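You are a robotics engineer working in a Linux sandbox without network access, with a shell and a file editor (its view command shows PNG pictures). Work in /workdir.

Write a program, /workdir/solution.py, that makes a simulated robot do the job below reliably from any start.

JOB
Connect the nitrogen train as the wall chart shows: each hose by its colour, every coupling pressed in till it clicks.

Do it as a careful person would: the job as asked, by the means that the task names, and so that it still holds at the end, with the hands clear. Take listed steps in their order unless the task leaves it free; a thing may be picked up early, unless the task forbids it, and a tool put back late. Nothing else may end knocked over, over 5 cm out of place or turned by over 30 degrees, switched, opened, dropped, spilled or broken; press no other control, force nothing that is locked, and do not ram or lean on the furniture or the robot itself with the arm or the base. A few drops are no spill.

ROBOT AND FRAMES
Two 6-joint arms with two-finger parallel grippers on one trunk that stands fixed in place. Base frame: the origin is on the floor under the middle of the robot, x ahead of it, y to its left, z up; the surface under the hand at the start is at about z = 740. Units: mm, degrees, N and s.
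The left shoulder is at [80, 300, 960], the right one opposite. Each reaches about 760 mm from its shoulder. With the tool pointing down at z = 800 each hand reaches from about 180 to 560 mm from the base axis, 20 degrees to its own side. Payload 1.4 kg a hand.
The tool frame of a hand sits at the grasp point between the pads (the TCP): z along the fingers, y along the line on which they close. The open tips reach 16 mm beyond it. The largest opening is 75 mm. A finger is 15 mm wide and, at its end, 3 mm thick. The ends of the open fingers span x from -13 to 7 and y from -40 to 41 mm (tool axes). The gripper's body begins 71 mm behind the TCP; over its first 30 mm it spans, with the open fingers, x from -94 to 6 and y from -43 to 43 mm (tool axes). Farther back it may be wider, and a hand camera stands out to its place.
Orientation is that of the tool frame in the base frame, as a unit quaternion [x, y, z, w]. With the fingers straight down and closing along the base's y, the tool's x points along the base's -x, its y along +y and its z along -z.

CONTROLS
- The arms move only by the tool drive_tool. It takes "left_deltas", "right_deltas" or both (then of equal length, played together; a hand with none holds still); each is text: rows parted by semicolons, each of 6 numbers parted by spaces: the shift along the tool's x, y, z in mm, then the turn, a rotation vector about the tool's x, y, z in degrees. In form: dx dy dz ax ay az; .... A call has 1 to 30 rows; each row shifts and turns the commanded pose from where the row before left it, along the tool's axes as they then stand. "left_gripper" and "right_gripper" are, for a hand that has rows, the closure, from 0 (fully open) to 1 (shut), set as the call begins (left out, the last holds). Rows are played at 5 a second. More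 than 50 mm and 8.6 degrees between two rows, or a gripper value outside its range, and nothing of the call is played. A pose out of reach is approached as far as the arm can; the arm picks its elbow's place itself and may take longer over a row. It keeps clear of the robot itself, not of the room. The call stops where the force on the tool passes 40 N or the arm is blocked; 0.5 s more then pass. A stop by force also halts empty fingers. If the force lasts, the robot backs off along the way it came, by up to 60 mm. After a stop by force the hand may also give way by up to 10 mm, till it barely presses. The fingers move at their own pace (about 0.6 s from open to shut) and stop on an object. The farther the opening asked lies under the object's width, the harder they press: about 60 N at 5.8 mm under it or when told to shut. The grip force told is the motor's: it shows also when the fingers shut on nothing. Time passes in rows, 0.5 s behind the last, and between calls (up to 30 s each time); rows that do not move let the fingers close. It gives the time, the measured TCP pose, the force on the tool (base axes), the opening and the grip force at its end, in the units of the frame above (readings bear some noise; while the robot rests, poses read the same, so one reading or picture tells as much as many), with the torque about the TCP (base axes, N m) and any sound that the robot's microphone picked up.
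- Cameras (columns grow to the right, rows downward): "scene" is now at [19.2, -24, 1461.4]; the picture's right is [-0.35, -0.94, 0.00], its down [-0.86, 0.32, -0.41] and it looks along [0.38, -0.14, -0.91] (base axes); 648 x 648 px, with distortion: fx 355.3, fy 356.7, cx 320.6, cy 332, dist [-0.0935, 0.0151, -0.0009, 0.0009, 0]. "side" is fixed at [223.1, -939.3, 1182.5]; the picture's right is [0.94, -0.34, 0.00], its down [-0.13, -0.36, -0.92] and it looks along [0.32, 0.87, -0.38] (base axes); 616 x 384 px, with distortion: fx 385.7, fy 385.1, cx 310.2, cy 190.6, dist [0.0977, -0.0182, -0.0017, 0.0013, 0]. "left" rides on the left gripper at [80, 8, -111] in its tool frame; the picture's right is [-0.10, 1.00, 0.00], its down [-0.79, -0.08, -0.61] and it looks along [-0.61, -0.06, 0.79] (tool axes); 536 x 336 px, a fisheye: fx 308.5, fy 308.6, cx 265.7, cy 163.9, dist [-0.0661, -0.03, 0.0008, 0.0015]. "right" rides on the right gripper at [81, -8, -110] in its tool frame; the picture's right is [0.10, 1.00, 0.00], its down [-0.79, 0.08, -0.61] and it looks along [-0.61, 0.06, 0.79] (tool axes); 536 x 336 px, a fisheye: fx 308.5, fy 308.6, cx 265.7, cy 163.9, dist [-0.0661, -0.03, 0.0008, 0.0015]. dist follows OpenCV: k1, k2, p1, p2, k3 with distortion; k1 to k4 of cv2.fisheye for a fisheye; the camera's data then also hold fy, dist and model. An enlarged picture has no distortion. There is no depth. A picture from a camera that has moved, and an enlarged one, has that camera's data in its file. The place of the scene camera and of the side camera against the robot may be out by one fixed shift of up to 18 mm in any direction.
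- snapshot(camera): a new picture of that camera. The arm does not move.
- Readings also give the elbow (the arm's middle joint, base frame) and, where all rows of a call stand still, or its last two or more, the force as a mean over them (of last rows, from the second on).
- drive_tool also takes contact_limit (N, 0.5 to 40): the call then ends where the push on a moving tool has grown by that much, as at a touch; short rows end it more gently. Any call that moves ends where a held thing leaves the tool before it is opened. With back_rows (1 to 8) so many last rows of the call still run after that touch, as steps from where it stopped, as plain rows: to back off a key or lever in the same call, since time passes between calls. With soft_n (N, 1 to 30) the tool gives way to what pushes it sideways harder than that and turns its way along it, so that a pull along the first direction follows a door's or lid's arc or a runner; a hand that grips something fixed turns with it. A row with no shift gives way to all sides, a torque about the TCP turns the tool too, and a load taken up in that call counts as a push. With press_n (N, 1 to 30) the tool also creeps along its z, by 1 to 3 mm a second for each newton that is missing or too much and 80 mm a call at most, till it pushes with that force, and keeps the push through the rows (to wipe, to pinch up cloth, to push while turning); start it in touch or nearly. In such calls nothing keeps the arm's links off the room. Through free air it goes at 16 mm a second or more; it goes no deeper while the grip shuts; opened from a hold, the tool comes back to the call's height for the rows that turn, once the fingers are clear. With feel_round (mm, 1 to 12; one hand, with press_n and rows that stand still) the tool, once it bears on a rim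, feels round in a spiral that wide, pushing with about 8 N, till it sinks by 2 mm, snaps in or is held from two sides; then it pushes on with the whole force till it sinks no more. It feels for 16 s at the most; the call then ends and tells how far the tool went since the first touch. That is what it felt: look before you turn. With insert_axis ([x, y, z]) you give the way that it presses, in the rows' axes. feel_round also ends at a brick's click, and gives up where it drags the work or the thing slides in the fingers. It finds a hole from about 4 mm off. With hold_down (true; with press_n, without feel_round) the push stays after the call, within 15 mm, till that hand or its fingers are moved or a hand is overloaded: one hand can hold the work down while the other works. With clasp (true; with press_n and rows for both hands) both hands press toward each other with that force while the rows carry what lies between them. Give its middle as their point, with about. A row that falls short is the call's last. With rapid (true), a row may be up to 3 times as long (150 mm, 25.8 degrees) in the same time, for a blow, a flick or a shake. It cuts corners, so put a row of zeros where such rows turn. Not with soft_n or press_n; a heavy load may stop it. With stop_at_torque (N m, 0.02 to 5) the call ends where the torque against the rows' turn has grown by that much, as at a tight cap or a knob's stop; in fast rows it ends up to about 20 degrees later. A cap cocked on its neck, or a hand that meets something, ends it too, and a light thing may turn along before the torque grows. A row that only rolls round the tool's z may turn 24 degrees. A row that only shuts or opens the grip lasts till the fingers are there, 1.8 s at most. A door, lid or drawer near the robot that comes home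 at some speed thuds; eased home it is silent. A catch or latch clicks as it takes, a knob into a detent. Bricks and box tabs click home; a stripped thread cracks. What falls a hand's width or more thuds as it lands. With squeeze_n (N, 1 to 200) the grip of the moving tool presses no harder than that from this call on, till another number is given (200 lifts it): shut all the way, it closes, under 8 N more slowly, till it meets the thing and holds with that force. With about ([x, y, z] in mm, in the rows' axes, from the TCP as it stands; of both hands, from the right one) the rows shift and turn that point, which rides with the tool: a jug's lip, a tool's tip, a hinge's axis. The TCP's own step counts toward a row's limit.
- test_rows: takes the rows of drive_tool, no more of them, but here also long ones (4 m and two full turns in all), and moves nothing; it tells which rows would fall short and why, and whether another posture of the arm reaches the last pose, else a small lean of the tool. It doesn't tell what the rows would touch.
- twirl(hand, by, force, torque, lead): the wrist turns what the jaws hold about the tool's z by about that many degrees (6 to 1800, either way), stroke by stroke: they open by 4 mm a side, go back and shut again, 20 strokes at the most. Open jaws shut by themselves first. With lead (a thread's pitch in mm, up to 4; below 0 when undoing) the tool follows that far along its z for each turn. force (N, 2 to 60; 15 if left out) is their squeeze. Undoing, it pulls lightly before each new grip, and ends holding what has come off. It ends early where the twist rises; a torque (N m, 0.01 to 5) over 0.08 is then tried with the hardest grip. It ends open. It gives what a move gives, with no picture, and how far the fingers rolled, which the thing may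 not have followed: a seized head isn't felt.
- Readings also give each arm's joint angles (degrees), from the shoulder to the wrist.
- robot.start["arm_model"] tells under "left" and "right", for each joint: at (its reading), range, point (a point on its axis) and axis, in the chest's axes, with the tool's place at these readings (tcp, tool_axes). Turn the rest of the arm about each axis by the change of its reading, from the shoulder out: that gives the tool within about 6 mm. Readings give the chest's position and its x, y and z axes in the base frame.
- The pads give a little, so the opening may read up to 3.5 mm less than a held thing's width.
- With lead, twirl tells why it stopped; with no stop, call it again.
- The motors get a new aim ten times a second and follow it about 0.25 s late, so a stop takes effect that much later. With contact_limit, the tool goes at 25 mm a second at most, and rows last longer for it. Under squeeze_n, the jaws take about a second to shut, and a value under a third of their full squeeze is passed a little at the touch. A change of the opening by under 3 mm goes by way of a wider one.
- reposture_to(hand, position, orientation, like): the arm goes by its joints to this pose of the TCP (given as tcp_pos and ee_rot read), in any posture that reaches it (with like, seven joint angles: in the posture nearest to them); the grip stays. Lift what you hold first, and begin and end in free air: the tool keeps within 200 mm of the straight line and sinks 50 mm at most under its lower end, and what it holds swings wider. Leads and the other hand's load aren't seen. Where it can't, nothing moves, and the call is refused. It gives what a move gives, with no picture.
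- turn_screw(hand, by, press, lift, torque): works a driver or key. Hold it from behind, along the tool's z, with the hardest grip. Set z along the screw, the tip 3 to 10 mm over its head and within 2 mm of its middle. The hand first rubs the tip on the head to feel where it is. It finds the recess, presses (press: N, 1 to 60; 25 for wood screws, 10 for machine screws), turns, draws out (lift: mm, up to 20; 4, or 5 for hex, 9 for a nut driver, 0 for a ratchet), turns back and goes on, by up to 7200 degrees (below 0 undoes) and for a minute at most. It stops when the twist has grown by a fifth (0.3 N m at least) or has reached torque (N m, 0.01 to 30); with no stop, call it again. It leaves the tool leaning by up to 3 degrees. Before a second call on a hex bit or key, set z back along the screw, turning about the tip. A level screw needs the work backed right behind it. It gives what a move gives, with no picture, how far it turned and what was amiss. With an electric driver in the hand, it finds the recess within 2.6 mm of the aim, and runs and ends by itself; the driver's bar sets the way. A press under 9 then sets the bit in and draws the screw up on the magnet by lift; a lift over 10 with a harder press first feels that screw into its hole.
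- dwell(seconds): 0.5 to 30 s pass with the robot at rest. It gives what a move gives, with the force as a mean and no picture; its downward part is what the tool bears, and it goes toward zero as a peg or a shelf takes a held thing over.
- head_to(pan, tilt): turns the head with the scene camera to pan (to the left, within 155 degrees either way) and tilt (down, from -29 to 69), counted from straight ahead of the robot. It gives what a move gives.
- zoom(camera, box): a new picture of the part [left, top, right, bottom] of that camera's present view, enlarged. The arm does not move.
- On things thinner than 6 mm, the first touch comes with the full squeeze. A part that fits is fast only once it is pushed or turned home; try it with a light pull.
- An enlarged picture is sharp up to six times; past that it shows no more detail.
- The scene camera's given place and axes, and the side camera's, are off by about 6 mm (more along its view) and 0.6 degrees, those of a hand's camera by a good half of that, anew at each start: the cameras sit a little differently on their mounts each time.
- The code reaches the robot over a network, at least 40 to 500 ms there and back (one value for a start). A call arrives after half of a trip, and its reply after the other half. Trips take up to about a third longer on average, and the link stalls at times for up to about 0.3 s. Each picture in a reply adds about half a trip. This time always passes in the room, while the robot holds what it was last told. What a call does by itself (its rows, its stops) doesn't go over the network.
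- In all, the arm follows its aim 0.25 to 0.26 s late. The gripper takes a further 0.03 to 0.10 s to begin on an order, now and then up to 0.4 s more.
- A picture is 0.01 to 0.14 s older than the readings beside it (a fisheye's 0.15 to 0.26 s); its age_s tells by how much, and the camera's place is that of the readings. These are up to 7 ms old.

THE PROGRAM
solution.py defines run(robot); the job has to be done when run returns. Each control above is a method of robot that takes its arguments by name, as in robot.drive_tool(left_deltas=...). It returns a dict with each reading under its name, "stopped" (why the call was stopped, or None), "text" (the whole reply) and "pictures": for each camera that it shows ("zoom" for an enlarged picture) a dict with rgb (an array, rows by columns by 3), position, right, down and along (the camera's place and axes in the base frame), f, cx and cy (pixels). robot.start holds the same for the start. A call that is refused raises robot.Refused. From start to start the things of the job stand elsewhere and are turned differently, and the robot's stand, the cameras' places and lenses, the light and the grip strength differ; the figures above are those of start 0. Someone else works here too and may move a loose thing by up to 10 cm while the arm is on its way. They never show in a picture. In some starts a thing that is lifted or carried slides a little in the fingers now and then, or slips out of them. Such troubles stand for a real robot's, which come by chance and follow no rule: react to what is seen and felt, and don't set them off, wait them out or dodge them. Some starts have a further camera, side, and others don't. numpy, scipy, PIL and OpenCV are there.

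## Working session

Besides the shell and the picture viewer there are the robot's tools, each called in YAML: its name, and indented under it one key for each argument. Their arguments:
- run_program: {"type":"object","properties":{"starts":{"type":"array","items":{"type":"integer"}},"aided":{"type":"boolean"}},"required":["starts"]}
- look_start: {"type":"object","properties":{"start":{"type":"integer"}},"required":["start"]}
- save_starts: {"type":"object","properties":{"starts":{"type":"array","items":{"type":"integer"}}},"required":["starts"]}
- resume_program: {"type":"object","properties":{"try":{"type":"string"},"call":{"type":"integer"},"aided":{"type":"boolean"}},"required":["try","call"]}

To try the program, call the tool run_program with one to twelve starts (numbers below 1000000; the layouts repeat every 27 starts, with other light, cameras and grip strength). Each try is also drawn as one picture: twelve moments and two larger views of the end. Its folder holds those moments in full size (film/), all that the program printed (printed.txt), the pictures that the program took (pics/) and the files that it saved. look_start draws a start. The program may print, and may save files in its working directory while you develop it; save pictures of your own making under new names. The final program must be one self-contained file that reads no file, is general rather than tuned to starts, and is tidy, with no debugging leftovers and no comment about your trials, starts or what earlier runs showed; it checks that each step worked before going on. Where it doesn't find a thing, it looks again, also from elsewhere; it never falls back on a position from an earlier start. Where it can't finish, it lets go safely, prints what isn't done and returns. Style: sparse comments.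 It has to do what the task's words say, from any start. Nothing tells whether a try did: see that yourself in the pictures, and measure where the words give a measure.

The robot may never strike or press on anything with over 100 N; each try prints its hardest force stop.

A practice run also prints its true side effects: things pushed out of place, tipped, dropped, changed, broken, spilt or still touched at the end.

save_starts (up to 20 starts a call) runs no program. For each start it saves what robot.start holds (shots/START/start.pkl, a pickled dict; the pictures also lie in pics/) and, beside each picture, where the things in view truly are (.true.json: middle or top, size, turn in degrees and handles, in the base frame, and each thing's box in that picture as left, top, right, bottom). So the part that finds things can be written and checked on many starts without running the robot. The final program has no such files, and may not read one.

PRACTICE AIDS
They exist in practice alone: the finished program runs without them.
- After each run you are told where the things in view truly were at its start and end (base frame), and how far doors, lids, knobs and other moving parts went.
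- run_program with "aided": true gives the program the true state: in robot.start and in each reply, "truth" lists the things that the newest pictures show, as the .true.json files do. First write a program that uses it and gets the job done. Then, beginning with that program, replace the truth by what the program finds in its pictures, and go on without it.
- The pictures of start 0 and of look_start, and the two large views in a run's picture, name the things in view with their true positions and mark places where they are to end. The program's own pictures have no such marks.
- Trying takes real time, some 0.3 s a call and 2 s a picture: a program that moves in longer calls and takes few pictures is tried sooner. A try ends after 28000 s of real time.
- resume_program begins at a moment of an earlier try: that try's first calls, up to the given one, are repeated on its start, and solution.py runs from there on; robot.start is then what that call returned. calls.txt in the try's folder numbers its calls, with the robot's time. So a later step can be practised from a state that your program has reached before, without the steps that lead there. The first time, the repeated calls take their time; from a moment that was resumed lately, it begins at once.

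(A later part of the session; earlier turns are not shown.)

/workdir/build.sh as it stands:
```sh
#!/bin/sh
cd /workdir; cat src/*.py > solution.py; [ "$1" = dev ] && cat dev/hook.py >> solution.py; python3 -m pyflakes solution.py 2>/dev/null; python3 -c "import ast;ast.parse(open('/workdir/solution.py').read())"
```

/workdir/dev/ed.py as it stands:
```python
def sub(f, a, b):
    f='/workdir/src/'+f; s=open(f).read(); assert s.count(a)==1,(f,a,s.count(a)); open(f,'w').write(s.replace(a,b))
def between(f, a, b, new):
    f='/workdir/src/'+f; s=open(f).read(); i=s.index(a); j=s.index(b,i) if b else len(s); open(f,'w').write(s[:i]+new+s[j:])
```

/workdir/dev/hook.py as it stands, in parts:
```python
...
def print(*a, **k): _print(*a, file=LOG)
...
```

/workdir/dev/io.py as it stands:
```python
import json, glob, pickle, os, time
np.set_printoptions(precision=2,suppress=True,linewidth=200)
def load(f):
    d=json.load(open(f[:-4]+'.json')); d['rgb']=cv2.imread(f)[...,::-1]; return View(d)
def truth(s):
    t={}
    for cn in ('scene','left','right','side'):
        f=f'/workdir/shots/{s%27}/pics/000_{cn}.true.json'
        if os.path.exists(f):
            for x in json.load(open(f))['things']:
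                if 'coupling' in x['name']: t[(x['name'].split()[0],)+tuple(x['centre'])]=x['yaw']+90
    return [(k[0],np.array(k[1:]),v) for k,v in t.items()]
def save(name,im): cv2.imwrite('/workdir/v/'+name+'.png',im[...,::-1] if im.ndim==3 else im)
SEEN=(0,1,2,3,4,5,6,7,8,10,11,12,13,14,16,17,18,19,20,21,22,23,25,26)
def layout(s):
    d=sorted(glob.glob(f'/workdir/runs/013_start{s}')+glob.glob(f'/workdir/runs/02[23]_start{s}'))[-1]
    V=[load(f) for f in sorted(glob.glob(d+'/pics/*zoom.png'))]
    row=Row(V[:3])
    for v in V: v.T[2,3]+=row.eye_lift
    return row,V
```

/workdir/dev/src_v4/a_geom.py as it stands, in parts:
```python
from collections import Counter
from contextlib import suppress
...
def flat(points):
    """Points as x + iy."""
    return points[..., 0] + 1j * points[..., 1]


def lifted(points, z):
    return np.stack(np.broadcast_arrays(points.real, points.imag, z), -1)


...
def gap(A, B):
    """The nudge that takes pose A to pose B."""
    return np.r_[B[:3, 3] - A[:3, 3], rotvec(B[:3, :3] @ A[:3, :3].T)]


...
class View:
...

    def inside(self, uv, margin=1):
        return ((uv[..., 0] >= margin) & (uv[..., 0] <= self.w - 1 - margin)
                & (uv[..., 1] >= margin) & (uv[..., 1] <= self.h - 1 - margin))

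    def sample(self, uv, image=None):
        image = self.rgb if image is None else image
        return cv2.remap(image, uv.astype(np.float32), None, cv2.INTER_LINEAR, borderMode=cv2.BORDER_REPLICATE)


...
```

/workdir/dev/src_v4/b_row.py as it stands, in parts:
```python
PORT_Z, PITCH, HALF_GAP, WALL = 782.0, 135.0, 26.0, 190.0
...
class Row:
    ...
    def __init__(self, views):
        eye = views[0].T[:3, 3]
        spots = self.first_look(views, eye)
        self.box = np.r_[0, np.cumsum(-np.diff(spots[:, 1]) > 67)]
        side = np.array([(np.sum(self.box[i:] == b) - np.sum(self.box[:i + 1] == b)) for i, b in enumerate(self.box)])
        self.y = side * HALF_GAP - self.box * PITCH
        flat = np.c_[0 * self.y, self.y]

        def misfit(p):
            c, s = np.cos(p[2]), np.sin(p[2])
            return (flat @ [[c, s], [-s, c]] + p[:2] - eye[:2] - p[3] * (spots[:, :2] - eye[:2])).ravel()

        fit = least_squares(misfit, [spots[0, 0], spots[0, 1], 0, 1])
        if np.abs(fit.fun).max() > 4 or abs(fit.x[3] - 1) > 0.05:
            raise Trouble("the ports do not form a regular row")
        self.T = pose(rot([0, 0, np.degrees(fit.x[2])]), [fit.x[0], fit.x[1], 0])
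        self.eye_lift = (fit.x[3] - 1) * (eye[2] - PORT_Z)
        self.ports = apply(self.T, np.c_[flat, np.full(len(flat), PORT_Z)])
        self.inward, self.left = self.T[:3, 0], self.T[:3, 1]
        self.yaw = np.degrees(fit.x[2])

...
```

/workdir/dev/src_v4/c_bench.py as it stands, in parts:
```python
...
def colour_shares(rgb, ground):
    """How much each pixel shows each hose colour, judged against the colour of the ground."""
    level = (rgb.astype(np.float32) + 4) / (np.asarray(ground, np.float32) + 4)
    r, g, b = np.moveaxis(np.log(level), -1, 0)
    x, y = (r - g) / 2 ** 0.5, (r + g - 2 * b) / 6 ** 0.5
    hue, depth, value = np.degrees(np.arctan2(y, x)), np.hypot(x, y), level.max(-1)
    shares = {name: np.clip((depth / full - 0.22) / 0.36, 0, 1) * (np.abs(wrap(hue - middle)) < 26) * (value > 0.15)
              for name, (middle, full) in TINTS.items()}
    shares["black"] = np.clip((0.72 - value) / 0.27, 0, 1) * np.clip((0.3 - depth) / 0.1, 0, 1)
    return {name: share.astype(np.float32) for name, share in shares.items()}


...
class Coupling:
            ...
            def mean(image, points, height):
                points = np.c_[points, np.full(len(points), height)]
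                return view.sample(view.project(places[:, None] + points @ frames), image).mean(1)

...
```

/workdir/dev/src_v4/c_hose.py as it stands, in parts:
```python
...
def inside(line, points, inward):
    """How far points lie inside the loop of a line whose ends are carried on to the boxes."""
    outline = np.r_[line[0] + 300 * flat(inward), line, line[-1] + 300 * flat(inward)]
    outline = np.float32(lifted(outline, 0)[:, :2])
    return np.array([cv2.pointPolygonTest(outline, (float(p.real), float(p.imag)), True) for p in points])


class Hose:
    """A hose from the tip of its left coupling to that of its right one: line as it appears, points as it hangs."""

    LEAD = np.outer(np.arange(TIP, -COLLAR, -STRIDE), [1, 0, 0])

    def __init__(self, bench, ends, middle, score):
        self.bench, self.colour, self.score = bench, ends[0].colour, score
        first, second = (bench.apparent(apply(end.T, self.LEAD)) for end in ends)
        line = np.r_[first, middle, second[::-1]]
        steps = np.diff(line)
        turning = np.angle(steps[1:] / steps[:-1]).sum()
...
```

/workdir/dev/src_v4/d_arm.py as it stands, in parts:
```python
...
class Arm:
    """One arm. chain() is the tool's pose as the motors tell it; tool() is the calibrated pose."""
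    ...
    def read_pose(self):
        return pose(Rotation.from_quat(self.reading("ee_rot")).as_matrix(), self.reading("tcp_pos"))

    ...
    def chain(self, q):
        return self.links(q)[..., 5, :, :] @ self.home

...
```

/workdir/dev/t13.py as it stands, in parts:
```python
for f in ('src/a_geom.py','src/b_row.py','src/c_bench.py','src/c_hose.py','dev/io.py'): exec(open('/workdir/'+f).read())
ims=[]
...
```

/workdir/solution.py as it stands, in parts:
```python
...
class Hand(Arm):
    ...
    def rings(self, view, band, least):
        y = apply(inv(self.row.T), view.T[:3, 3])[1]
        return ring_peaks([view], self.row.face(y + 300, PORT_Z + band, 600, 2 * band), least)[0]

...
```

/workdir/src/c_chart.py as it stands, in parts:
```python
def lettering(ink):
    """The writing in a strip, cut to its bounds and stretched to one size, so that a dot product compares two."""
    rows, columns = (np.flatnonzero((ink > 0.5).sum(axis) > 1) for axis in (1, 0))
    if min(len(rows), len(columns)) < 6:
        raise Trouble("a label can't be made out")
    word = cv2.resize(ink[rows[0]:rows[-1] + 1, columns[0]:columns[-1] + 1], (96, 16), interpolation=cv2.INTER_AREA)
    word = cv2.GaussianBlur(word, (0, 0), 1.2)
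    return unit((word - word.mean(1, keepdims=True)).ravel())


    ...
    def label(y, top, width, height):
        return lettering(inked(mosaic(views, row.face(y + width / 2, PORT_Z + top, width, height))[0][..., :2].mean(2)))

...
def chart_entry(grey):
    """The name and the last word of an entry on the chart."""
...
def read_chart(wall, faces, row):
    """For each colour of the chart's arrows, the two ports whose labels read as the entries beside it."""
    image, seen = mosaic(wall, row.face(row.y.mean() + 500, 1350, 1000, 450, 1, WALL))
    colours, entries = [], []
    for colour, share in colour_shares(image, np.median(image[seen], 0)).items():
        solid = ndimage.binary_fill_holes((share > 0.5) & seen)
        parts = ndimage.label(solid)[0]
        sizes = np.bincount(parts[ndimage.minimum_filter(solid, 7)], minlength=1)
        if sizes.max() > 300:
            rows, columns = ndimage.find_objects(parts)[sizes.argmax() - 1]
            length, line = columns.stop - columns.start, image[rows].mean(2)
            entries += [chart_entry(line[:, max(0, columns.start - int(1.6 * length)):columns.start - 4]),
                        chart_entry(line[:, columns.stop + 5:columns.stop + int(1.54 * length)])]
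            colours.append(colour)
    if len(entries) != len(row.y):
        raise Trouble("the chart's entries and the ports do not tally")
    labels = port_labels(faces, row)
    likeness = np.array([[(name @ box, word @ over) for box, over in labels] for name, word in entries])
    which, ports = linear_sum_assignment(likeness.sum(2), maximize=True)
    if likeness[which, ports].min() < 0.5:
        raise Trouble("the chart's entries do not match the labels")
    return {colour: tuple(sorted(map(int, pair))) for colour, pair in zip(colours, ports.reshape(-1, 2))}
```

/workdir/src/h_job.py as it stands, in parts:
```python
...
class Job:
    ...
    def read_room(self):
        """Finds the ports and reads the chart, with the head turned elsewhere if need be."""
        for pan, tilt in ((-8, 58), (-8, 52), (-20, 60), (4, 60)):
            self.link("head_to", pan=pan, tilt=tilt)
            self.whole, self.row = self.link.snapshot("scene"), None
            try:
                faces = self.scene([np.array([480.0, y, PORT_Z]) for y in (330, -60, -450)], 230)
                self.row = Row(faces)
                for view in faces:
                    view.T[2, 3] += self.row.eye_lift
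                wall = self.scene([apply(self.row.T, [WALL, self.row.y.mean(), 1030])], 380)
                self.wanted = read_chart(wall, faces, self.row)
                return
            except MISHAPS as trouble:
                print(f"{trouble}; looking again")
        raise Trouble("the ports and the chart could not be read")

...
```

View /workdir/v/a.png

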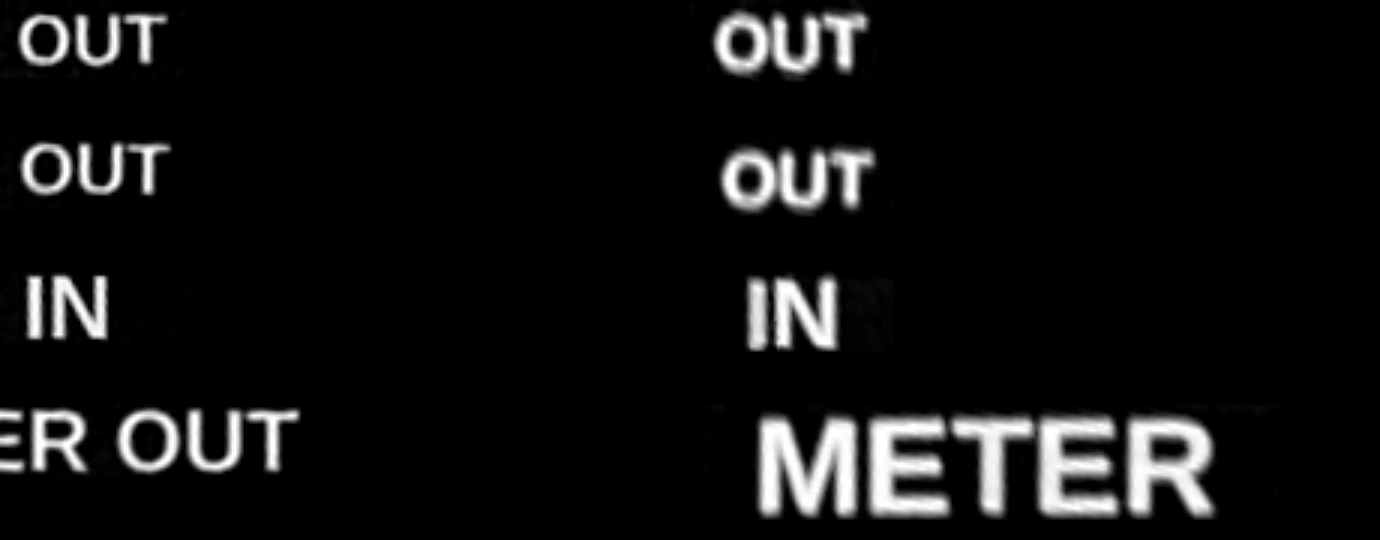

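```bash
cd /workdir; cat > /tmp/e.py <<'E'
exec(open('/workdir/dev/ed.py').read())
sub('c_chart.py','''    rows, columns = (np.flatnonzero((ink > 0.5).sum(axis) > 1) for axis in (1, 0))''','''    rows, columns = (np.flatnonzero(np.maximum(ink - 0.25, 0).sum(axis) > 0.6) for axis in (1, 0))''')
between('c_chart.py','    colours, entries = [], []\n','    if len(entries) != len(row.y)','''    arrows, entries = {}, []
    for colour, share in colour_shares(image, np.median(image[seen], 0)).items():
        solid = ndimage.binary_fill_holes((share > 0.5) & seen)
        parts = ndimage.label(solid)[0]
        sizes = np.bincount(parts[ndimage.minimum_filter(solid, 7)], minlength=1)
        if sizes.max() > 230:
            arrows[colour] = ndimage.find_objects(parts)[sizes.argmax() - 1]
    left, right = np.median([(columns.start, columns.stop) for _, columns in arrows.values()], 0).astype(int)
    for rows, _ in arrows.values():
        line = image[rows].mean(2)
        entries += [chart_entry(line[:, max(0, left - int(1.6 * (right - left))):left - 4]),
                    chart_entry(line[:, right + 5:right + int(1.54 * (right - left))])]
''')
sub('c_chart.py','zip(colours, ports.reshape(-1, 2))','zip(arrows, ports.reshape(-1, 2))')
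sub('c_chart.py','if likeness[which, ports].min() < 0.5:','if likeness[which, ports].mean(1).min() < 0.62:')
sub('h_job.py','for pan, tilt in ((-8, 58), (-8, 52), (-20, 60), (4, 60)):','for pan, tilt in ((-8, 58), (-8, 52), (-20, 60), (4, 60), (-14, 55), (-2, 55), (-8, 63)):')
E
python3 /tmp/e.py; sed -i 's/if likeness\[which, ports\].min() < 0.5:/if likeness[which, ports].mean(1).min() < 0.62:/g' dev/t37.py dev/t39.py; python3 dev/t37.py
```

```text
(0.6, 1.14, '040_start402') 
(0.65, 1.15, '040_start397') 
(0.65, 1.19, '038_start341') 
(0.71, 1.12, '037_start221') 
(0.72, 1.11, '037_start263') 
(0.72, 1.2, '038_start329') 
(0.73, 1.16, '039_start381') 
(0.73, 1.21, '041_start458') 
[1.08, 1.08, 1.1, 1.1, 1.1, 1.11, 1.11, 1.11] 72
Counter({"[('black', (6, 9)), ('blue', (0, 2)), ('green', (5, 8)), ('red', (1, 3)), ('yellow', (4, 7))]": 72})
```

```bash
cd /workdir; grep -h "calib" runs/03[7-9]*/log.txt runs/04[01]*/log.txt | awk '{print $4,$5,$6}' | sort | uniq -c; grep "calib" runs/03[7-9]*/log.txt runs/04[01]*/log.txt | grep False | cut -c1-120; grep -h "MISSING" runs/03[7-9]*/log.txt runs/04[01]*/log.txt | wc -l; grep -h "drawing back" runs/03[7-9]*/log.txt runs/04[01]*/log.txt | sort | uniq -c;  grep -h "trying again" runs/03[7-9]*/log.txt runs/04[01]*/log.txt | sed -E 's/(red|blue|green|yellow|black|left|right|row [0-9]+)//g' | cut -c1-90 | sort | uniq -c; grep -h "SURVEY" runs/03[7-9]*/log.txt runs/04[01]*/log.txt | grep -oE " [0-9]:[0-9.-]+\|[0-9.]+" | sed 's/:.*|/ /' | sort | uniq -c | sort -k3 | head; ./build.sh; python3 - <<'E'
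import ast,re
s=open('/workdir/solution.py').read(); t=ast.parse(s)
names=[n.name for n in ast.walk(t) if isinstance(n,(ast.FunctionDef,ast.ClassDef))]+[a.asname or a.name for n in ast.walk(t) if isinstance(n,(ast.Import,ast.ImportFrom)) for a in n.names]+re.findall(r'\b[A-Z_]{3,}\b',s)
print({n for n in names if len(re.findall(r'\b'+n+r'\b',s))<2})
print({n for n in set(re.findall(r'\.(\w+)\b',s)) if len(re.findall(r'\.'+n+r'\b',s))==1 and re.search(r'self\.'+n+r'\b[^(=\n]*= ',s)})
print(len(re.findall(r'\.inside\(',s)))
E
grep -n "#" solution.py
```

```text
      1 camera could not
     60 left True 8
      1 right False 16
      1 right False 24
      2 right False 8
      1 right True 16
     58 right True 8
runs/038_start296/log.txt:[43 47s] calib right False 8 [] [0. 0. 0. 0. 0. 0. 0. 0. 0. 0. 0. 0. 0. 0. 0. 0. 0. 0.]
runs/040_start401/log.txt:[49 53s] calib right False 8 [] [0. 0. 0. 0. 0. 0. 0. 0. 0. 0. 0. 0. 0. 0. 0. 0. 0. 0.]
runs/040_start401/log.txt:[65 72s] calib right False 16 [] [0. 0. 0. 0. 0. 0. 0. 0. 0. 0. 0. 0. 0. 0. 0. 0. 0. 0.]
runs/040_start401/log.txt:[81 89s] calib right False 24 [] [0. 0. 0. 0. 0. 0. 0. 0. 0. 0. 0. 0. 0. 0. 0. 0. 0. 0.]
0
      1 the  arm: out of reach; trying again
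      2 the  arm: stopped in  ( hand): the force on the tool passed its limit at 40 N (the reading
      1 the  arm: stopped in  ( hand): the force on the tool passed its limit at 44 N (the reading
     28 the  arm: stopped in  ( hand): the held thing  the tool; the commanded pose is now the mea
     21 the  coupling did not click; trying again
      1 the coupling slipped out of the fingers; trying again
     11 the fingers did not get down beside the  coupling; trying again
     29 the fingers missed the  coupling; trying again
      1 the hose is caught; trying again
      1  6 0.70
      1  6 0.72
{'TM_CCORR', 'run', 'MORPH_OPEN', '__call__', 'INTER_CUBIC'}
set()
0
393:            # Black shows well against the ring and the bench, but hardly against the face.
1381:            # An end that rests on a hose is gripped askew, so it is better laid flat first.
1415:ASKEW = 11.5  # A first touch this deep means that the coupling has shifted in the fingers.
1447:            # The push is eased off within the call, as a call that ends in it counts as blocked.
1494:MISHAPS = (Trouble, ValueError, IndexError, cv2.error)  # An odd picture can also upset the numerics.
1650:            # The hose of a second end comes down from its port and lifts the coupling's rear.
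```

```bash
cd /workdir; cat > /tmp/e.py <<'E'
exec(open('/workdir/dev/ed.py').read())
between('a_geom.py','    def inside(self, uv','    def sample(self, uv','')
sub('a_geom.py','from collections import Counter','''"""Connects the nitrogen train's hoses as the wall chart shows.

The head camera finds the ports and reads the chart, and each arm calibrates itself on the port rings. Then, look by
look, one coupling is moved or plugged in till it clicks. Lengths are in mm, angles in degrees, poses 4 x 4 matrices.
"""

from collections import Counter''')
sub('b_row.py','flat = np.c_[0 * self.y, self.y]','layout = np.c_[0 * self.y, self.y]')
sub('b_row.py','(flat @ [[c, s]','(layout @ [[c, s]')
sub('b_row.py','np.c_[flat, np.full(len(flat), PORT_Z)]','np.c_[layout, np.full(len(layout), PORT_Z)]')
sub('c_bench.py','level = (rgb.astype','ratio = (rgb.astype')
sub('c_bench.py','np.log(level)','np.log(ratio)')
sub('c_bench.py','level.max(-1)','ratio.max(-1)')
between('c_hose.py','    outline = np.r_[line[0]','\n\nclass Hose','''    loop = np.r_[line[0] + 300 * flat(inward), line, line[-1] + 300 * flat(inward)]
    polygon = np.float32(lifted(loop, 0)[:, :2])
    return np.array([cv2.pointPolygonTest(polygon, (float(p.real), float(p.imag)), True) for p in points])
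''')
E
python3 /tmp/e.py; ./build.sh; sed -n 1,22p solution.py; grep -n -A8 "^def inside" solution.py; python3 dev/t16.py 0 7 20 | cut -c1-170; python3 dev/t37.py | tail -1; rm -rf dev/src_v5; cp -r src dev/src_v5
grep -c DEV solution.py
```

```text
"""Connects the nitrogen train's hoses as the wall chart shows.

The head camera finds the ports and reads the chart, and each arm calibrates itself on the port rings. Then, look by
look, one coupling is moved or plugged in till it clicks. Lengths are in mm, angles in degrees, poses 4 x 4 matrices.
"""

from collections import Counter
from contextlib import suppress
from dataclasses import dataclass
from functools import cache, partial
from itertools import combinations, islice, permutations, product

import cv2
import numpy as np
from scipy import ndimage
from scipy.optimize import least_squares, linear_sum_assignment
from scipy.spatial.transform import Rotation

TABLE = 740.0
UP = np.array([0.0, 0.0, 1.0])


476:def inside(line, points, inward):
477-    """How far points lie inside the loop of a line whose ends are carried on to the boxes."""
478-    loop = np.r_[line[0] + 300 * flat(inward), line, line[-1] + 300 * flat(inward)]
479-    polygon = np.float32(lifted(loop, 0)[:, :2])
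480-    return np.array([cv2.pointPolygonTest(polygon, (float(p.real), float(p.imag)), True) for p in points])
481-
482-
483-class Hose:
484-    """A hose from the tip of its left coupling to that of its right one: line as it appears, points as it hangs."""
0 x466 left blue(135,-110,2) st-3 tilt15 turn0 open32 cost1 sweep None retreat (0,0) SPOT 4 {'blu': 122, 'red': 143, 'yel': 197, 'gre': 122, 'bla': 170} t0.5
7 x454 left red(109,-25,-30) st-3 tilt44 turn0 open32 cost-5 sweep None retreat (0,0) 3 4 {'blu': 152, 'red': 138, 'yel': 213, 'gre': 138, 'bla': 294} t0.2
20 x559 left blue(63,-208,-12) st-3 tilt44 turn0 open32 cost-1 sweep None retreat (0,0) 0 4 {'blu': 259, 'red': 284, 'yel': 259, 'gre': 259, 'bla': 337} t0.1
Counter({"[('black', (6, 9)), ('blue', (0, 2)), ('green', (5, 8)), ('red', (1, 3)), ('yellow', (4, 7))]": 72})
0
```

run_program:
  starts: [1000,1001,1002,1003,1004,1005,1006,1007,1008,1009,1010,1011]

```text
start 1000: the program ran to its end; ended at 712 s after 458 calls; force stops 0; side effects: none; picture: runs/043_start1000/film.png
truly, at the start (base frame, mm): blue hose middle [350.0, 27.0, 745.0]; blue coupling middle [427.0, 89.0, 747.0], turned -67.0 degrees; blue coupling middle [457.0, 52.0, 748.0], turned -66.0 degrees; red hose middle [377.0, 196.0, 743.0]; red coupling middle [457.0, 264.0, 747.0], turned -64.0 degrees; red coupling middle [479.0, 220.0, 747.0], turned -63.0 degrees; yellow hose middle [317.0, -224.0, 743.0]; yellow coupling middle [419.0, -212.0, 747.0], turned -98.0 degrees; yellow coupling middle [418.0, -262.0, 747.0], turned -99.0 degrees; green hose middle [354.0, 9.0, 745.0]; green coupling middle [463.0, -26.0, 747.0], turned -117.0 degrees; green coupling middle [412.0, -75.0, 747.0], turned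 -129.0 degrees; black hose middle [343.0, -354.0, 743.0]; black coupling middle [452.0, -347.0, 747.0], turned -98.0 degrees; black coupling middle [436.0, -394.0, 747.0], turned -99.0 degrees
truly, at the end (base frame, mm): blue hose middle [400.0, 233.0, 764.0]; blue coupling middle [498.0, 313.0, 782.0], turned -90.0 degrees; blue coupling middle [498.0, 153.0, 781.0], turned -91.0 degrees; red hose middle [406.0, 154.0, 768.0]; red coupling middle [498.0, 261.0, 782.0], turned -90.0 degrees; red coupling middle [498.0, 44.0, 782.0], turned -92.0 degrees; yellow hose middle [407.0, -118.0, 766.0]; yellow coupling middle [498.0, -9.0, 782.0], turned -89.0 degrees; yellow coupling middle [498.0, -226.0, 782.0], turned -91.0 degrees; green hose middle [403.0, -182.0, 766.0]; green coupling middle [498.0, -92.0, 782.0], turned -90.0 degrees; green coupling middle [498.0, -278.0, 782.0], turned -91.0 degrees; black hose middle [412.0, -267.0, 770.0]; black coupling middle [498.0, -144.0, 782.0], turned -88.0 degrees; black coupling middle [498.0, -387.0, 782.0], turned -90.0 degrees
Done: every coupling has clicked into the port that the chart names.

start 1001: the program ran to its end; ended at 898 s after 511 calls; force stops 0; side effects: none; picture: runs/043_start1001/film.png
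truly, at the start (base frame, mm): blue hose middle [327.0, 83.0, 745.0]; blue coupling middle [396.0, 156.0, 747.0], turned -58.0 degrees; blue coupling middle [428.0, 121.0, 748.0], turned -57.0 degrees; red hose middle [303.0, 301.0, 743.0]; red coupling middle [408.0, 306.0, 747.0], turned -101.0 degrees; red coupling middle [399.0, 257.0, 747.0], turned -101.0 degrees; yellow hose middle [363.0, -130.0, 743.0]; yellow coupling middle [461.0, -90.0, 747.0], turned -82.0 degrees; yellow coupling middle [468.0, -140.0, 747.0], turned -82.0 degrees; green hose middle [327.0, 68.0, 745.0]; green coupling middle [447.0, 36.0, 747.0], turned -115.0 degrees; green coupling middle [349.0, -47.0, 747.0], turned -153.0 degrees; black hose middle [243.0, -331.0, 743.0]; black coupling middle [334.0, -280.0, 747.0], turned -74.0 degrees; black coupling middle [348.0, -328.0, 747.0], turned -74.0 degrees
truly, at the end (base frame, mm): blue hose middle [400.0, 283.0, 764.0]; blue coupling middle [498.0, 363.0, 782.0], turned -89.0 degrees; blue coupling middle [498.0, 203.0, 782.0], turned -90.0 degrees; red hose middle [406.0, 204.0, 769.0]; red coupling middle [498.0, 311.0, 782.0], turned -90.0 degrees; red coupling middle [498.0, 94.0, 782.0], turned -92.0 degrees; yellow hose middle [407.0, -69.0, 767.0]; yellow coupling middle [498.0, 41.0, 782.0], turned -89.0 degrees; yellow coupling middle [498.0, -176.0, 782.0], turned -91.0 degrees; green hose middle [403.0, -135.0, 763.0]; green coupling middle [499.0, -42.0, 782.0], turned -90.0 degrees; green coupling middle [498.0, -228.0, 782.0], turned -91.0 degrees; black hose middle [411.0, -217.0, 771.0]; black coupling middle [498.0, -94.0, 782.0], turned -88.0 degrees; black coupling middle [498.0, -337.0, 782.0], turned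 -90.0 degrees
Done: every coupling has clicked into the port that the chart names.

start 1002: the program ran to its end; ended at 1364 s after 995 calls; force stops 1, the hardest at 40 N; side effects: none; picture: runs/043_start1002/film.png
truly, at the start (base frame, mm): blue hose middle [305.0, 141.0, 743.0]; blue coupling middle [405.0, 113.0, 747.0], turned -120.0 degrees; blue coupling middle [381.0, 69.0, 747.0], turned -120.0 degrees; red hose middle [378.0, 168.0, 748.0]; red coupling middle [485.0, 167.0, 747.0], turned -99.0 degrees; red coupling middle [477.0, 118.0, 747.0], turned -99.0 degrees; yellow hose middle [266.0, -275.0, 743.0]; yellow coupling middle [366.0, -244.0, 747.0], turned -87.0 degrees; yellow coupling middle [369.0, -294.0, 747.0], turned -87.0 degrees; green hose middle [350.0, 2.0, 743.0]; green coupling middle [455.0, -1.0, 747.0], turned -106.0 degrees; green coupling middle [441.0, -50.0, 747.0], turned -106.0 degrees; black hose middle [269.0, -393.0, 743.0]; black coupling middle [373.0, -382.0, 747.0], turned -98.0 degrees; black coupling middle [367.0, -432.0, 747.0], turned -98.0 degrees
truly, at the end (base frame, mm): blue hose middle [399.0, 181.0, 770.0]; blue coupling middle [498.0, 263.0, 782.0], turned -89.0 degrees; blue coupling middle [498.0, 103.0, 782.0], turned -91.0 degrees; red hose middle [403.0, 104.0, 772.0]; red coupling middle [498.0, 211.0, 782.0], turned -89.0 degrees; red coupling middle [498.0, -6.0, 782.0], turned -90.0 degrees; yellow hose middle [408.0, -156.0, 765.0]; yellow coupling middle [498.0, -59.0, 782.0], turned -89.0 degrees; yellow coupling middle [498.0, -276.0, 782.0], turned -89.0 degrees; green hose middle [404.0, -233.0, 765.0]; green coupling middle [498.0, -142.0, 782.0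], turned -90.0 degrees; green coupling middle [498.0, -328.0, 782.0], turned -90.0 degrees; black hose middle [422.0, -304.0, 769.0]; black coupling middle [498.0, -194.0, 781.0], turned -90.0 degrees; black coupling middle [498.0, -437.0, 781.0], turned -91.0 degrees
the right arm: stopped in row 1 (right hand): the force on the tool passed its limit at 40 N (the readings are from after the stop); the commanded pose is now the measured one; trying again
the fingers did not get down beside the yellow coupling; trying again
the fingers did not get down beside the yellow coupling; trying again
the fingers did not get down beside the yellow coupling; trying again
the fingers did not get down beside the yellow coupling; trying again
the fingers missed the yellow coupling; trying again
the right arm: out of reach; trying again
the hose is caught; trying again
the fingers missed the yellow coupling; trying again
the fingers did not get down beside the yellow coupling; trying again
the fingers missed the yellow coupling; trying again
the yellow coupling did not click; trying again
the fingers missed the yellow coupling; trying again
the fingers missed the yellow coupling; trying again
the fingers did not get down beside the yellow coupling; trying again
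Done: every coupling has clicked into the port that the chart names.

start 1003: the program ran to its end; ended at 878 s after 551 calls; force stops 0; side effects: none; picture: runs/043_start1003/film.png
truly, at the start (base frame, mm): blue hose middle [260.0, 145.0, 745.0]; blue coupling middle [333.0, 218.0, 747.0], turned -61.0 degrees; blue coupling middle [370.0, 166.0, 747.0], turned -69.0 degrees; red hose middle [298.0, 308.0, 743.0]; red coupling middle [384.0, 368.0, 747.0], turned -69.0 degrees; red coupling middle [402.0, 321.0, 747.0], turned -69.0 degrees; yellow hose middle [333.0, -121.0, 743.0]; yellow coupling middle [437.0, -139.0, 747.0], turned -114.0 degrees; yellow coupling middle [417.0, -185.0, 747.0], turned -114.0 degrees; green hose middle [241.0, 110.0, 745.0]; green coupling middle [334.0, 57.0, 748.0], turned -131.0 degrees; green coupling middle [300.0, 29.0, 747.0], turned -129.0 degrees; black hose middle [282.0, -317.0, 743.0]; black coupling middle [383.0, -289.0, 747.0], turned -89.0 degrees; black coupling middle [384.0, -339.0, 747.0], turned -89.0 degrees
truly, at the end (base frame, mm): blue hose middle [353.0, 272.0, 758.0]; blue coupling middle [448.0, 363.0, 782.0], turned -90.0 degrees; blue coupling middle [448.0, 203.0, 782.0], turned -90.0 degrees; red hose middle [357.0, 203.0, 768.0]; red coupling middle [448.0, 311.0, 782.0], turned -89.0 degrees; red coupling middle [448.0, 94.0, 782.0], turned -91.0 degrees; yellow hose middle [357.0, -69.0, 767.0]; yellow coupling middle [448.0, 41.0, 782.0], turned -88.0 degrees; yellow coupling middle [448.0, -176.0, 782.0], turned -91.0 degrees; green hose middle [353.0, -136.0, 763.0]; green coupling middle [448.0, -42.0, 782.0], turned -89.0 degrees; green coupling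 middle [448.0, -228.0, 782.0], turned -90.0 degrees; black hose middle [362.0, -216.0, 771.0]; black coupling middle [448.0, -94.0, 782.0], turned -89.0 degrees; black coupling middle [448.0, -337.0, 782.0], turned -91.0 degrees
the fingers missed the red coupling; trying again
Done: every coupling has clicked into the port that the chart names.

start 1004: the program ran to its end; ended at 834 s after 472 calls; force stops 0; side effects: none; picture: runs/043_start1004/film.png
truly, at the start (base frame, mm): blue hose middle [391.0, 27.0, 743.0]; blue coupling middle [483.0, 76.0, 747.0], turned -76.0 degrees; blue coupling middle [495.0, 27.0, 747.0], turned -76.0 degrees; red hose middle [370.0, 266.0, 743.0]; red coupling middle [465.0, 222.0, 747.0], turned -129.0 degrees; red coupling middle [433.0, 183.0, 747.0], turned -129.0 degrees; yellow hose middle [430.0, -153.0, 749.0]; yellow coupling middle [534.0, -183.0, 747.0], turned -125.0 degrees; yellow coupling middle [505.0, -224.0, 747.0], turned -125.0 degrees; green hose middle [381.0, -140.0, 743.0]; green coupling middle [454.0, -65.0, 747.0], turned -58.0 degrees; green coupling middle [481.0, -107.0, 747.0], turned -58.0 degrees; black hose middle [420.0, -291.0, 743.0]; black coupling middle [524.0, -278.0, 747.0], turned -97.0 degrees; black coupling middle [518.0, -327.0, 747.0], turned -97.0 degrees
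truly, at the end (base frame, mm): blue hose middle [450.0, 183.0, 764.0]; blue coupling middle [548.0, 263.0, 782.0], turned -89.0 degrees; blue coupling middle [548.0, 103.0, 782.0], turned -91.0 degrees; red hose middle [456.0, 103.0, 768.0]; red coupling middle [548.0, 211.0, 782.0], turned -89.0 degrees; red coupling middle [548.0, -6.0, 782.0], turned -91.0 degrees; yellow hose middle [456.0, -171.0, 766.0]; yellow coupling middle [548.0, -59.0, 782.0], turned -89.0 degrees; yellow coupling middle [548.0, -276.0, 782.0], turned -91.0 degrees; green hose middle [460.0, -253.0, 770.0]; green coupling middle [548.0, -142.0, 782.0], turned -89.0 degrees; green coupling middle [548.0, -328.0, 782.0], turned -91.0 degrees; black hose middle [462.0, -309.0, 768.0]; black coupling middle [548.0, -194.0, 782.0], turned -89.0 degrees; black coupling middle [548.0, -437.0, 782.0], turned -92.0 degrees; funnel middle [40.0, 740.0, 962.0], turned -160.0 degrees
Done: every coupling has clicked into the port that the chart names.

start 1005: the program ran to its end; ended at 5 s after 4 calls; force stops 0; side effects: none; picture: runs/043_start1005/film.png
truly, at the start (base frame, mm): blue hose middle [335.0, 160.0, 751.0]; blue coupling middle [425.0, 221.0, 747.0], turned -69.0 degrees; blue coupling middle [443.0, 174.0, 747.0], turned -69.0 degrees; red hose middle [318.0, 322.0, 743.0]; red coupling middle [399.0, 389.0, 747.0], turned -64.0 degrees; red coupling middle [420.0, 344.0, 747.0], turned -64.0 degrees; yellow hose middle [240.0, -107.0, 745.0]; yellow coupling middle [339.0, -62.0, 747.0], turned -77.0 degrees; yellow coupling middle [339.0, -111.0, 748.0], turned -78.0 degrees; green hose middle [263.0, 145.0, 743.0]; green coupling middle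 [364.0, 115.0, 747.0], turned -121.0 degrees; green coupling middle [338.0, 72.0, 747.0], turned -121.0 degrees; black hose middle [297.0, -179.0, 743.0]; black coupling middle [393.0, -220.0, 747.0], turned -127.0 degrees; black coupling middle [363.0, -260.0, 747.0], turned -127.0 degrees
truly, at the end (base frame, mm): blue hose middle [335.0, 160.0, 751.0]; blue coupling middle [425.0, 221.0, 747.0], turned -69.0 degrees; blue coupling middle [443.0, 174.0, 747.0], turned -69.0 degrees; red hose middle [318.0, 322.0, 743.0]; red coupling middle [399.0, 389.0, 747.0], turned -64.0 degrees; red coupling middle [420.0, 344.0, 747.0], turned -64.0 degrees; yellow hose middle [240.0, -107.0, 745.0]; yellow coupling middle [339.0, -62.0, 747.0], turned -77.0 degrees; yellow coupling middle [339.0, -111.0, 748.0], turned -78.0 degrees; green hose middle [263.0, 145.0, 743.0]; green coupling middle [364.0, 115.0, 747.0], turned -121.0 degrees; green coupling middle [338.0, 72.0, 747.0], turned -121.0 degrees; black hose middle [297.0, -179.0, 743.0]; black coupling middle [393.0, -220.0, 747.0], turned -127.0 degrees; black coupling middle [363.0, -260.0, 747.0], turned -127.0 degrees
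the left arm: out of reach
Not done: no hose is connected.

start 1006: the program ran to its end; ended at 817 s after 533 calls; force stops 0; side effects: none; picture: runs/043_start1006/film.png
truly, at the start (base frame, mm): blue hose middle [259.0, 55.0, 743.0]; blue coupling middle [325.0, 136.0, 747.0], turned -53.0 degrees; blue coupling middle [355.0, 96.0, 747.0], turned -53.0 degrees; red hose middle [279.0, 330.0, 743.0]; red coupling middle [380.0, 304.0, 747.0], turned -118.0 degrees; red coupling middle [356.0, 260.0, 747.0], turned -118.0 degrees; yellow hose middle [232.0, -233.0, 747.0]; yellow coupling middle [306.0, -173.0, 747.0], turned -68.0 degrees; yellow coupling middle [343.0, -206.0, 748.0], turned -67.0 degrees; green hose middle [304.0, -50.0, 743.0]; green coupling middle [379.0, 22.0, 747.0], turned -60.0 degrees; green coupling middle [405.0, -21.0, 747.0], turned -60.0 degrees; black hose middle [229.0, -264.0, 743.0]; black coupling middle [334.0, -283.0, 747.0], turned -114.0 degrees; black coupling middle [308.0, -330.0, 747.0], turned -114.0 degrees
truly, at the end (base frame, mm): blue hose middle [359.0, 206.0, 764.0]; blue coupling middle [448.0, 313.0, 782.0], turned -88.0 degrees; blue coupling middle [448.0, 152.0, 782.0], turned -89.0 degrees; red hose middle [365.0, 166.0, 771.0]; red coupling middle [448.0, 261.0, 781.0], turned -89.0 degrees; red coupling middle [448.0, 44.0, 782.0], turned -92.0 degrees; yellow hose middle [358.0, -121.0, 768.0]; yellow coupling middle [448.0, -9.0, 782.0], turned -88.0 degrees; yellow coupling middle [448.0, -226.0, 782.0], turned -91.0 degrees; green hose middle [359.0, -202.0, 766.0]; green coupling middle [448.0, -92.0, 782.0], turned -88.0 degrees; green coupling middle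 [448.0, -278.0, 782.0], turned -90.0 degrees; black hose middle [362.0, -254.0, 771.0]; black coupling middle [448.0, -144.0, 782.0], turned -89.0 degrees; black coupling middle [448.0, -387.0, 782.0], turned -93.0 degrees; funnel middle [-60.0, 790.0, 962.0], turned -160.0 degrees
the fingers missed the blue coupling; trying again
Done: every coupling has clicked into the port that the chart names.

start 1007: the program ran to its end; ended at 732 s after 459 calls; force stops 0; side effects: none; picture: runs/043_start1007/film.png
truly, at the start (base frame, mm): blue hose middle [304.0, 76.0, 744.0]; blue coupling middle [402.0, 114.0, 747.0], turned -76.0 degrees; blue coupling middle [366.0, 129.0, 748.0], turned -39.0 degrees; red hose middle [265.0, 263.0, 743.0]; red coupling middle [368.0, 242.0, 747.0], turned -116.0 degrees; red coupling middle [346.0, 197.0, 747.0], turned -116.0 degrees; yellow hose middle [237.0, -177.0, 743.0]; yellow coupling middle [341.0, -193.0, 747.0], turned -112.0 degrees; yellow coupling middle [324.0, -225.0, 747.0], turned -103.0 degrees; green hose middle [354.0, -87.0, 744.0]; green coupling middle [402.0, 15.0, 748.0], turned -38.0 degrees; green coupling middle [442.0, -36.0, 747.0], turned -42.0 degrees; black hose middle [333.0, -307.0, 743.0]; black coupling middle [437.0, -318.0, 747.0], turned -110.0 degrees; black coupling middle [420.0, -365.0, 747.0], turned -109.0 degrees
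truly, at the end (base frame, mm): blue hose middle [351.0, 233.0, 764.0]; blue coupling middle [448.0, 313.0, 782.0], turned -90.0 degrees; blue coupling middle [448.0, 153.0, 782.0], turned -90.0 degrees; red hose middle [357.0, 154.0, 768.0]; red coupling middle [448.0, 261.0, 782.0], turned -90.0 degrees; red coupling middle [448.0, 44.0, 782.0], turned -92.0 degrees; yellow hose middle [356.0, -118.0, 769.0]; yellow coupling middle [448.0, -9.0, 782.0], turned -89.0 degrees; yellow coupling middle [448.0, -226.0, 782.0], turned -91.0 degrees; green hose middle [353.0, -183.0, 766.0]; green coupling middle [448.0, -92.0, 782.0], turned -89.0 degrees; green coupling middle [448.0, -278.0, 782.0], turned -92.0 degrees; black hose middle [361.0, -266.0, 772.0]; black coupling middle [448.0, -144.0, 782.0], turned -88.0 degrees; black coupling middle [448.0, -387.0, 782.0], turned -91.0 degrees
Done: every coupling has clicked into the port that the chart names.

start 1008: the program ran to its end; ended at 692 s after 432 calls; force stops 0; side effects: none; picture: runs/043_start1008/film.png
truly, at the start (base frame, mm): blue hose middle [275.0, 72.0, 743.0]; blue coupling middle [370.0, 116.0, 747.0], turned -79.0 degrees; blue coupling middle [379.0, 67.0, 747.0], turned -79.0 degrees; red hose middle [314.0, 279.0, 743.0]; red coupling middle [414.0, 249.0, 747.0], turned -120.0 degrees; red coupling middle [389.0, 206.0, 747.0], turned -120.0 degrees; yellow hose middle [290.0, -274.0, 743.0]; yellow coupling middle [389.0, -238.0, 747.0], turned -83.0 degrees; yellow coupling middle [394.0, -287.0, 747.0], turned -83.0 degrees; green hose middle [256.0, -53.0, 743.0]; green coupling middle [361.0, -48.0, 747.0], turned -101.0 degrees; green coupling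 middle [351.0, -97.0, 747.0], turned -101.0 degrees; black hose middle [232.0, -432.0, 743.0]; black coupling middle [322.0, -379.0, 747.0], turned -73.0 degrees; black coupling middle [337.0, -426.0, 747.0], turned -73.0 degrees
truly, at the end (base frame, mm): blue hose middle [358.0, 160.0, 766.0]; blue coupling middle [448.0, 263.0, 782.0], turned -89.0 degrees; blue coupling middle [448.0, 102.0, 782.0], turned -89.0 degrees; red hose middle [357.0, 111.0, 766.0]; red coupling middle [448.0, 211.0, 782.0], turned -89.0 degrees; red coupling middle [448.0, -6.0, 782.0], turned -92.0 degrees; yellow hose middle [357.0, -168.0, 768.0]; yellow coupling middle [448.0, -59.0, 782.0], turned -89.0 degrees; yellow coupling middle [448.0, -276.0, 782.0], turned -91.0 degrees; green hose middle [353.0, -235.0, 764.0]; green coupling middle [448.0, -142.0, 782.0], turned -90.0 degrees; green coupling middle [448.0, -328.0, 782.0], turned -91.0 degrees; black hose middle [361.0, -315.0, 771.0]; black coupling middle [448.0, -194.0, 782.0], turned -89.0 degrees; black coupling middle [448.0, -437.0, 782.0], turned -92.0 degrees
Done: every coupling has clicked into the port that the chart names.

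start 1009: the program ran to its end; ended at 794 s after 448 calls; force stops 0; side effects: none; picture: runs/043_start1009/film.png
truly, at the start (base frame, mm): blue hose middle [332.0, -6.0, 743.0]; blue coupling middle [403.0, 71.0, 747.0], turned -57.0 degrees; blue coupling middle [431.0, 29.0, 747.0], turned -57.0 degrees; red hose middle [268.0, 170.0, 743.0]; red coupling middle [368.0, 200.0, 747.0], turned -87.0 degrees; red coupling middle [371.0, 150.0, 747.0], turned -87.0 degrees; yellow hose middle [235.0, -234.0, 743.0]; yellow coupling middle [333.0, -272.0, 747.0], turned -125.0 degrees; yellow coupling middle [304.0, -313.0, 747.0], turned -125.0 degrees; green hose middle [295.0, -216.0, 749.0]; green coupling middle [382.0, -150.0, 747.0], turned -66.0 degrees; green coupling middle [403.0, -196.0, 747.0], turned -66.0 degrees; black hose middle [312.0, -479.0, 743.0]; black coupling middle [411.0, -442.0, 747.0], turned -83.0 degrees; black coupling middle [416.0, -492.0, 747.0], turned -83.0 degrees
truly, at the end (base frame, mm): blue hose middle [358.0, 108.0, 766.0]; blue coupling middle [448.0, 213.0, 782.0], turned -88.0 degrees; blue coupling middle [448.0, 52.0, 782.0], turned -89.0 degrees; red hose middle [357.0, 61.0, 767.0]; red coupling middle [448.0, 161.0, 782.0], turned -88.0 degrees; red coupling middle [448.0, -56.0, 782.0], turned -92.0 degrees; yellow hose middle [356.0, -217.0, 769.0]; yellow coupling middle [448.0, -109.0, 782.0], turned -89.0 degrees; yellow coupling middle [448.0, -326.0, 782.0], turned -91.0 degrees; green hose middle [350.0, -285.0, 765.0]; green coupling middle [448.0, -192.0, 782.0], turned -90.0 degrees; green coupling middle [448.0, -378.0, 782.0], turned -90.0 degrees; black hose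 middle [361.0, -366.0, 773.0]; black coupling middle [448.0, -244.0, 782.0], turned -88.0 degrees; black coupling middle [448.0, -487.0, 782.0], turned -92.0 degrees; funnel middle [-60.0, 690.0, 962.0], turned -160.0 degrees
Done: every coupling has clicked into the port that the chart names.

start 1010: the program ran to its end; ended at 707 s after 506 calls; force stops 0; side effects: none; picture: runs/043_start1010/film.png
truly, at the start (base frame, mm): blue hose middle [365.0, -2.0, 743.0]; blue coupling middle [464.0, 31.0, 747.0], turned -86.0 degrees; blue coupling middle [468.0, -19.0, 747.0], turned -86.0 degrees; red hose middle [430.0, 249.0, 743.0]; red coupling middle [524.0, 296.0, 747.0], turned -77.0 degrees; red coupling middle [535.0, 247.0, 747.0], turned -77.0 degrees; yellow hose middle [339.0, -293.0, 743.0]; yellow coupling middle [437.0, -257.0, 747.0], turned -84.0 degrees; yellow coupling middle [443.0, -307.0, 747.0], turned -84.0 degrees; green hose middle [422.0, -142.0, 743.0]; green coupling middle [520.0, -106.0, 747.0], turned -83.0 degrees; green coupling middle [526.0, -155.0, 747.0], turned -83.0 degrees; black hose middle [401.0, -409.0, 743.0]; black coupling middle [506.0, -415.0, 747.0], turned -107.0 degrees; black coupling middle [491.0, -463.0, 747.0], turned -107.0 degrees
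truly, at the end (base frame, mm): blue hose middle [450.0, 175.0, 764.0]; blue coupling middle [548.0, 263.0, 782.0], turned -89.0 degrees; blue coupling middle [548.0, 103.0, 782.0], turned -90.0 degrees; red hose middle [457.0, 102.0, 765.0]; red coupling middle [548.0, 211.0, 782.0], turned -89.0 degrees; red coupling middle [548.0, -6.0, 782.0], turned -91.0 degrees; yellow hose middle [457.0, -175.0, 766.0]; yellow coupling middle [548.0, -59.0, 782.0], turned -88.0 degrees; yellow coupling middle [548.0, -276.0, 782.0], turned -91.0 degrees; green hose middle [458.0, -220.0, 765.0]; green coupling middle [548.0, -141.0, 782.0], turned -90.0 degrees; green coupling middle [548.0, -328.0, 782.0], turned -91.0 degrees; black hose middle [461.0, -316.0, 772.0]; black coupling middle [548.0, -194.0, 782.0], turned -88.0 degrees; black coupling middle [548.0, -437.0, 782.0], turned -90.0 degrees
the right arm: stopped in row 2 (right hand): the held thing left the tool; the commanded pose is now the measured one; trying again
Done: every coupling has clicked into the port that the chart names.

start 1011: the program ran to its end; ended at 678 s after 447 calls; force stops 0; side effects: none; picture: runs/043_start1011/film.png
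truly, at the start (base frame, mm): blue hose middle [272.0, 204.0, 743.0]; blue coupling middle [372.0, 233.0, 747.0], turned -88.0 degrees; blue coupling middle [374.0, 183.0, 747.0], turned -88.0 degrees; red hose middle [307.0, 325.0, 743.0]; red coupling middle [410.0, 343.0, 747.0], turned -94.0 degrees; red coupling middle [407.0, 293.0, 747.0], turned -94.0 degrees; yellow hose middle [322.0, -207.0, 752.0]; yellow coupling middle [400.0, -133.0, 747.0], turned -59.0 degrees; yellow coupling middle [426.0, -176.0, 747.0], turned -59.0 degrees; green hose middle [231.0, 1.0, 743.0]; green coupling middle [334.0, 20.0, 747.0], turned -93.0 degrees; green coupling middle [331.0, -30.0, 747.0], turned -93.0 degrees; black hose middle [276.0, -214.0, 743.0]; black coupling middle [380.0, -233.0, 747.0], turned -114.0 degrees; black coupling middle [359.0, -278.0, 747.0], turned -114.0 degrees
truly, at the end (base frame, mm): blue hose middle [358.0, 259.0, 765.0]; blue coupling middle [448.0, 363.0, 782.0], turned -88.0 degrees; blue coupling middle [448.0, 202.0, 782.0], turned -90.0 degrees; red hose middle [357.0, 211.0, 765.0]; red coupling middle [448.0, 311.0, 782.0], turned -89.0 degrees; red coupling middle [448.0, 94.0, 782.0], turned -92.0 degrees; yellow hose middle [354.0, -68.0, 770.0]; yellow coupling middle [448.0, 41.0, 782.0], turned -89.0 degrees; yellow coupling middle [448.0, -176.0, 782.0], turned -91.0 degrees; green hose middle [352.0, -134.0, 765.0]; green coupling middle [448.0, -42.0, 782.0], turned -89.0 degrees; green coupling middle [448.0, -228.0, 782.0], turned -92.0 degrees; black hose middle [361.0, -215.0, 777.0]; black coupling middle [448.0, -94.0, 782.0], turned -89.0 degrees; black coupling middle [448.0, -337.0, 782.0], turned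 -91.0 degrees
Done: every coupling has clicked into the port that the chart names.
```

save_starts:
  starts: [1005]

```text
shots/1005: start.pkl, pics/000_scene.true.json, pics/000_right.true.json, pics/000_left.true.json, pics/000_side.true.json
```

```bash
cd /workdir; cat runs/043_start1005/calls.txt; cat > dev/t40.py <<'E'
import glob, sys, os, pickle
os.chdir('/tmp')
for f in sorted(glob.glob('/workdir/src/*.py'))+['/workdir/dev/io.py']: exec(open(f).read())
for s in sys.argv[1:]:
    st=pickle.load(open(f'/workdir/shots/{s}/start.pkl','rb'))
    for side in ('left','right'):
        a=Arm(type('L',(),dict(now=st)),side)
        print(s,side,st[side+'_tcp_pos'],st[side+'_ee_rot'],st[side+'_joint angles'],a.aim, np.abs(gap(a.chain(a.aim),a.read_pose())).max())
        print(a.range.T)
        for q in a.between(a.aim,a.rest,38,6.5)[:40]: print('   ',q,a.chain(q)[:3,3])
E
python3 dev/t40.py 1005 | head -40
```

```text
1 0.9 s drive_tool
2 1.8 s drive_tool
3 4.3 s drive_tool
4 5.3 s reposture_to
1005 left [261.9, 200.9, 1034.1] [0.003, 1.0, 0.004, -0.015] [21.8, 1.0, 0.0, 91.5, 89.1, 89.7, 21.5] [21.91  1.12 91.44 89.22 89.79 21.56] 0.000627965515377582
[[-148.  -88.    2.  -88.    2. -118.]
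 [ 173.  118.  175.   88.  178.  118.]]
    [13.29  0.35 92.51 88.07 89.82 18.86] [ 274.51  234.31 1032.13]
    [ 4.68 -0.41 93.58 86.92 89.84 16.17] [ 281.77  269.23 1030.15]
    [-3.93 -1.18 94.65 85.76 89.87 13.47] [ 283.49  304.83 1028.16]
    [-12.55  -1.94  95.72  84.61  89.9   10.78] [ 279.66  340.25 1026.16]
    [-21.16  -2.71  96.79  83.46  89.92   8.08] [ 270.35  374.63 1024.16]
    [-29.77  -3.47  97.86  82.31  89.95   5.39] [ 255.8   407.15 1022.15]
    [-38.39  -4.24  98.93  81.15  89.97   2.69] [ 236.34  437.02 1020.16]
    [-47.  -5. 100.  80.  90.   0.] [ 212.44  463.51 1018.18]
1005 right [399.6, -303.8, 884.5] [-0.002, 1.0, -0.005, 0.006] [-0.3, 26.6, 0.0, 93.4, 59.3, 90.6, -0.5] [-0.31 26.66 93.35 59.29 90.57 -0.55] 0.0001355509143549819
[[-148.  -88.    2.  -88.    2. -118.]
 [ 173.  118.  175.   88.  178.  118.]]
    [-5.5  23.14 94.08 61.6  90.5  -0.49] [ 388.37 -333.34  902.81]
    [-10.69  19.63  94.82  63.9   90.44  -0.43] [ 373.71 -360.7   920.36]
    [-15.88  16.11  95.56  66.2   90.38  -0.37] [ 355.99 -385.46  937.1 ]
    [-21.06  12.59  96.3   68.5   90.31  -0.3 ] [ 335.65 -407.23  952.98]
    [-26.25   9.07  97.04  70.8   90.25  -0.24] [ 313.17 -425.7   967.96]
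    [-31.44   5.55  97.78  73.1   90.19  -0.18] [ 289.07 -440.65  982.  ]
    [-36.63   2.04  98.52  75.4   90.13  -0.12] [ 263.88 -451.92  995.06]
    [-41.81  -1.48  99.26  77.7   90.06  -0.06] [ 238.15 -459.45 1007.11]
    [-47.  -5. 100.  80.  90.   0.] [ 212.44 -463.24 1018.13]
```

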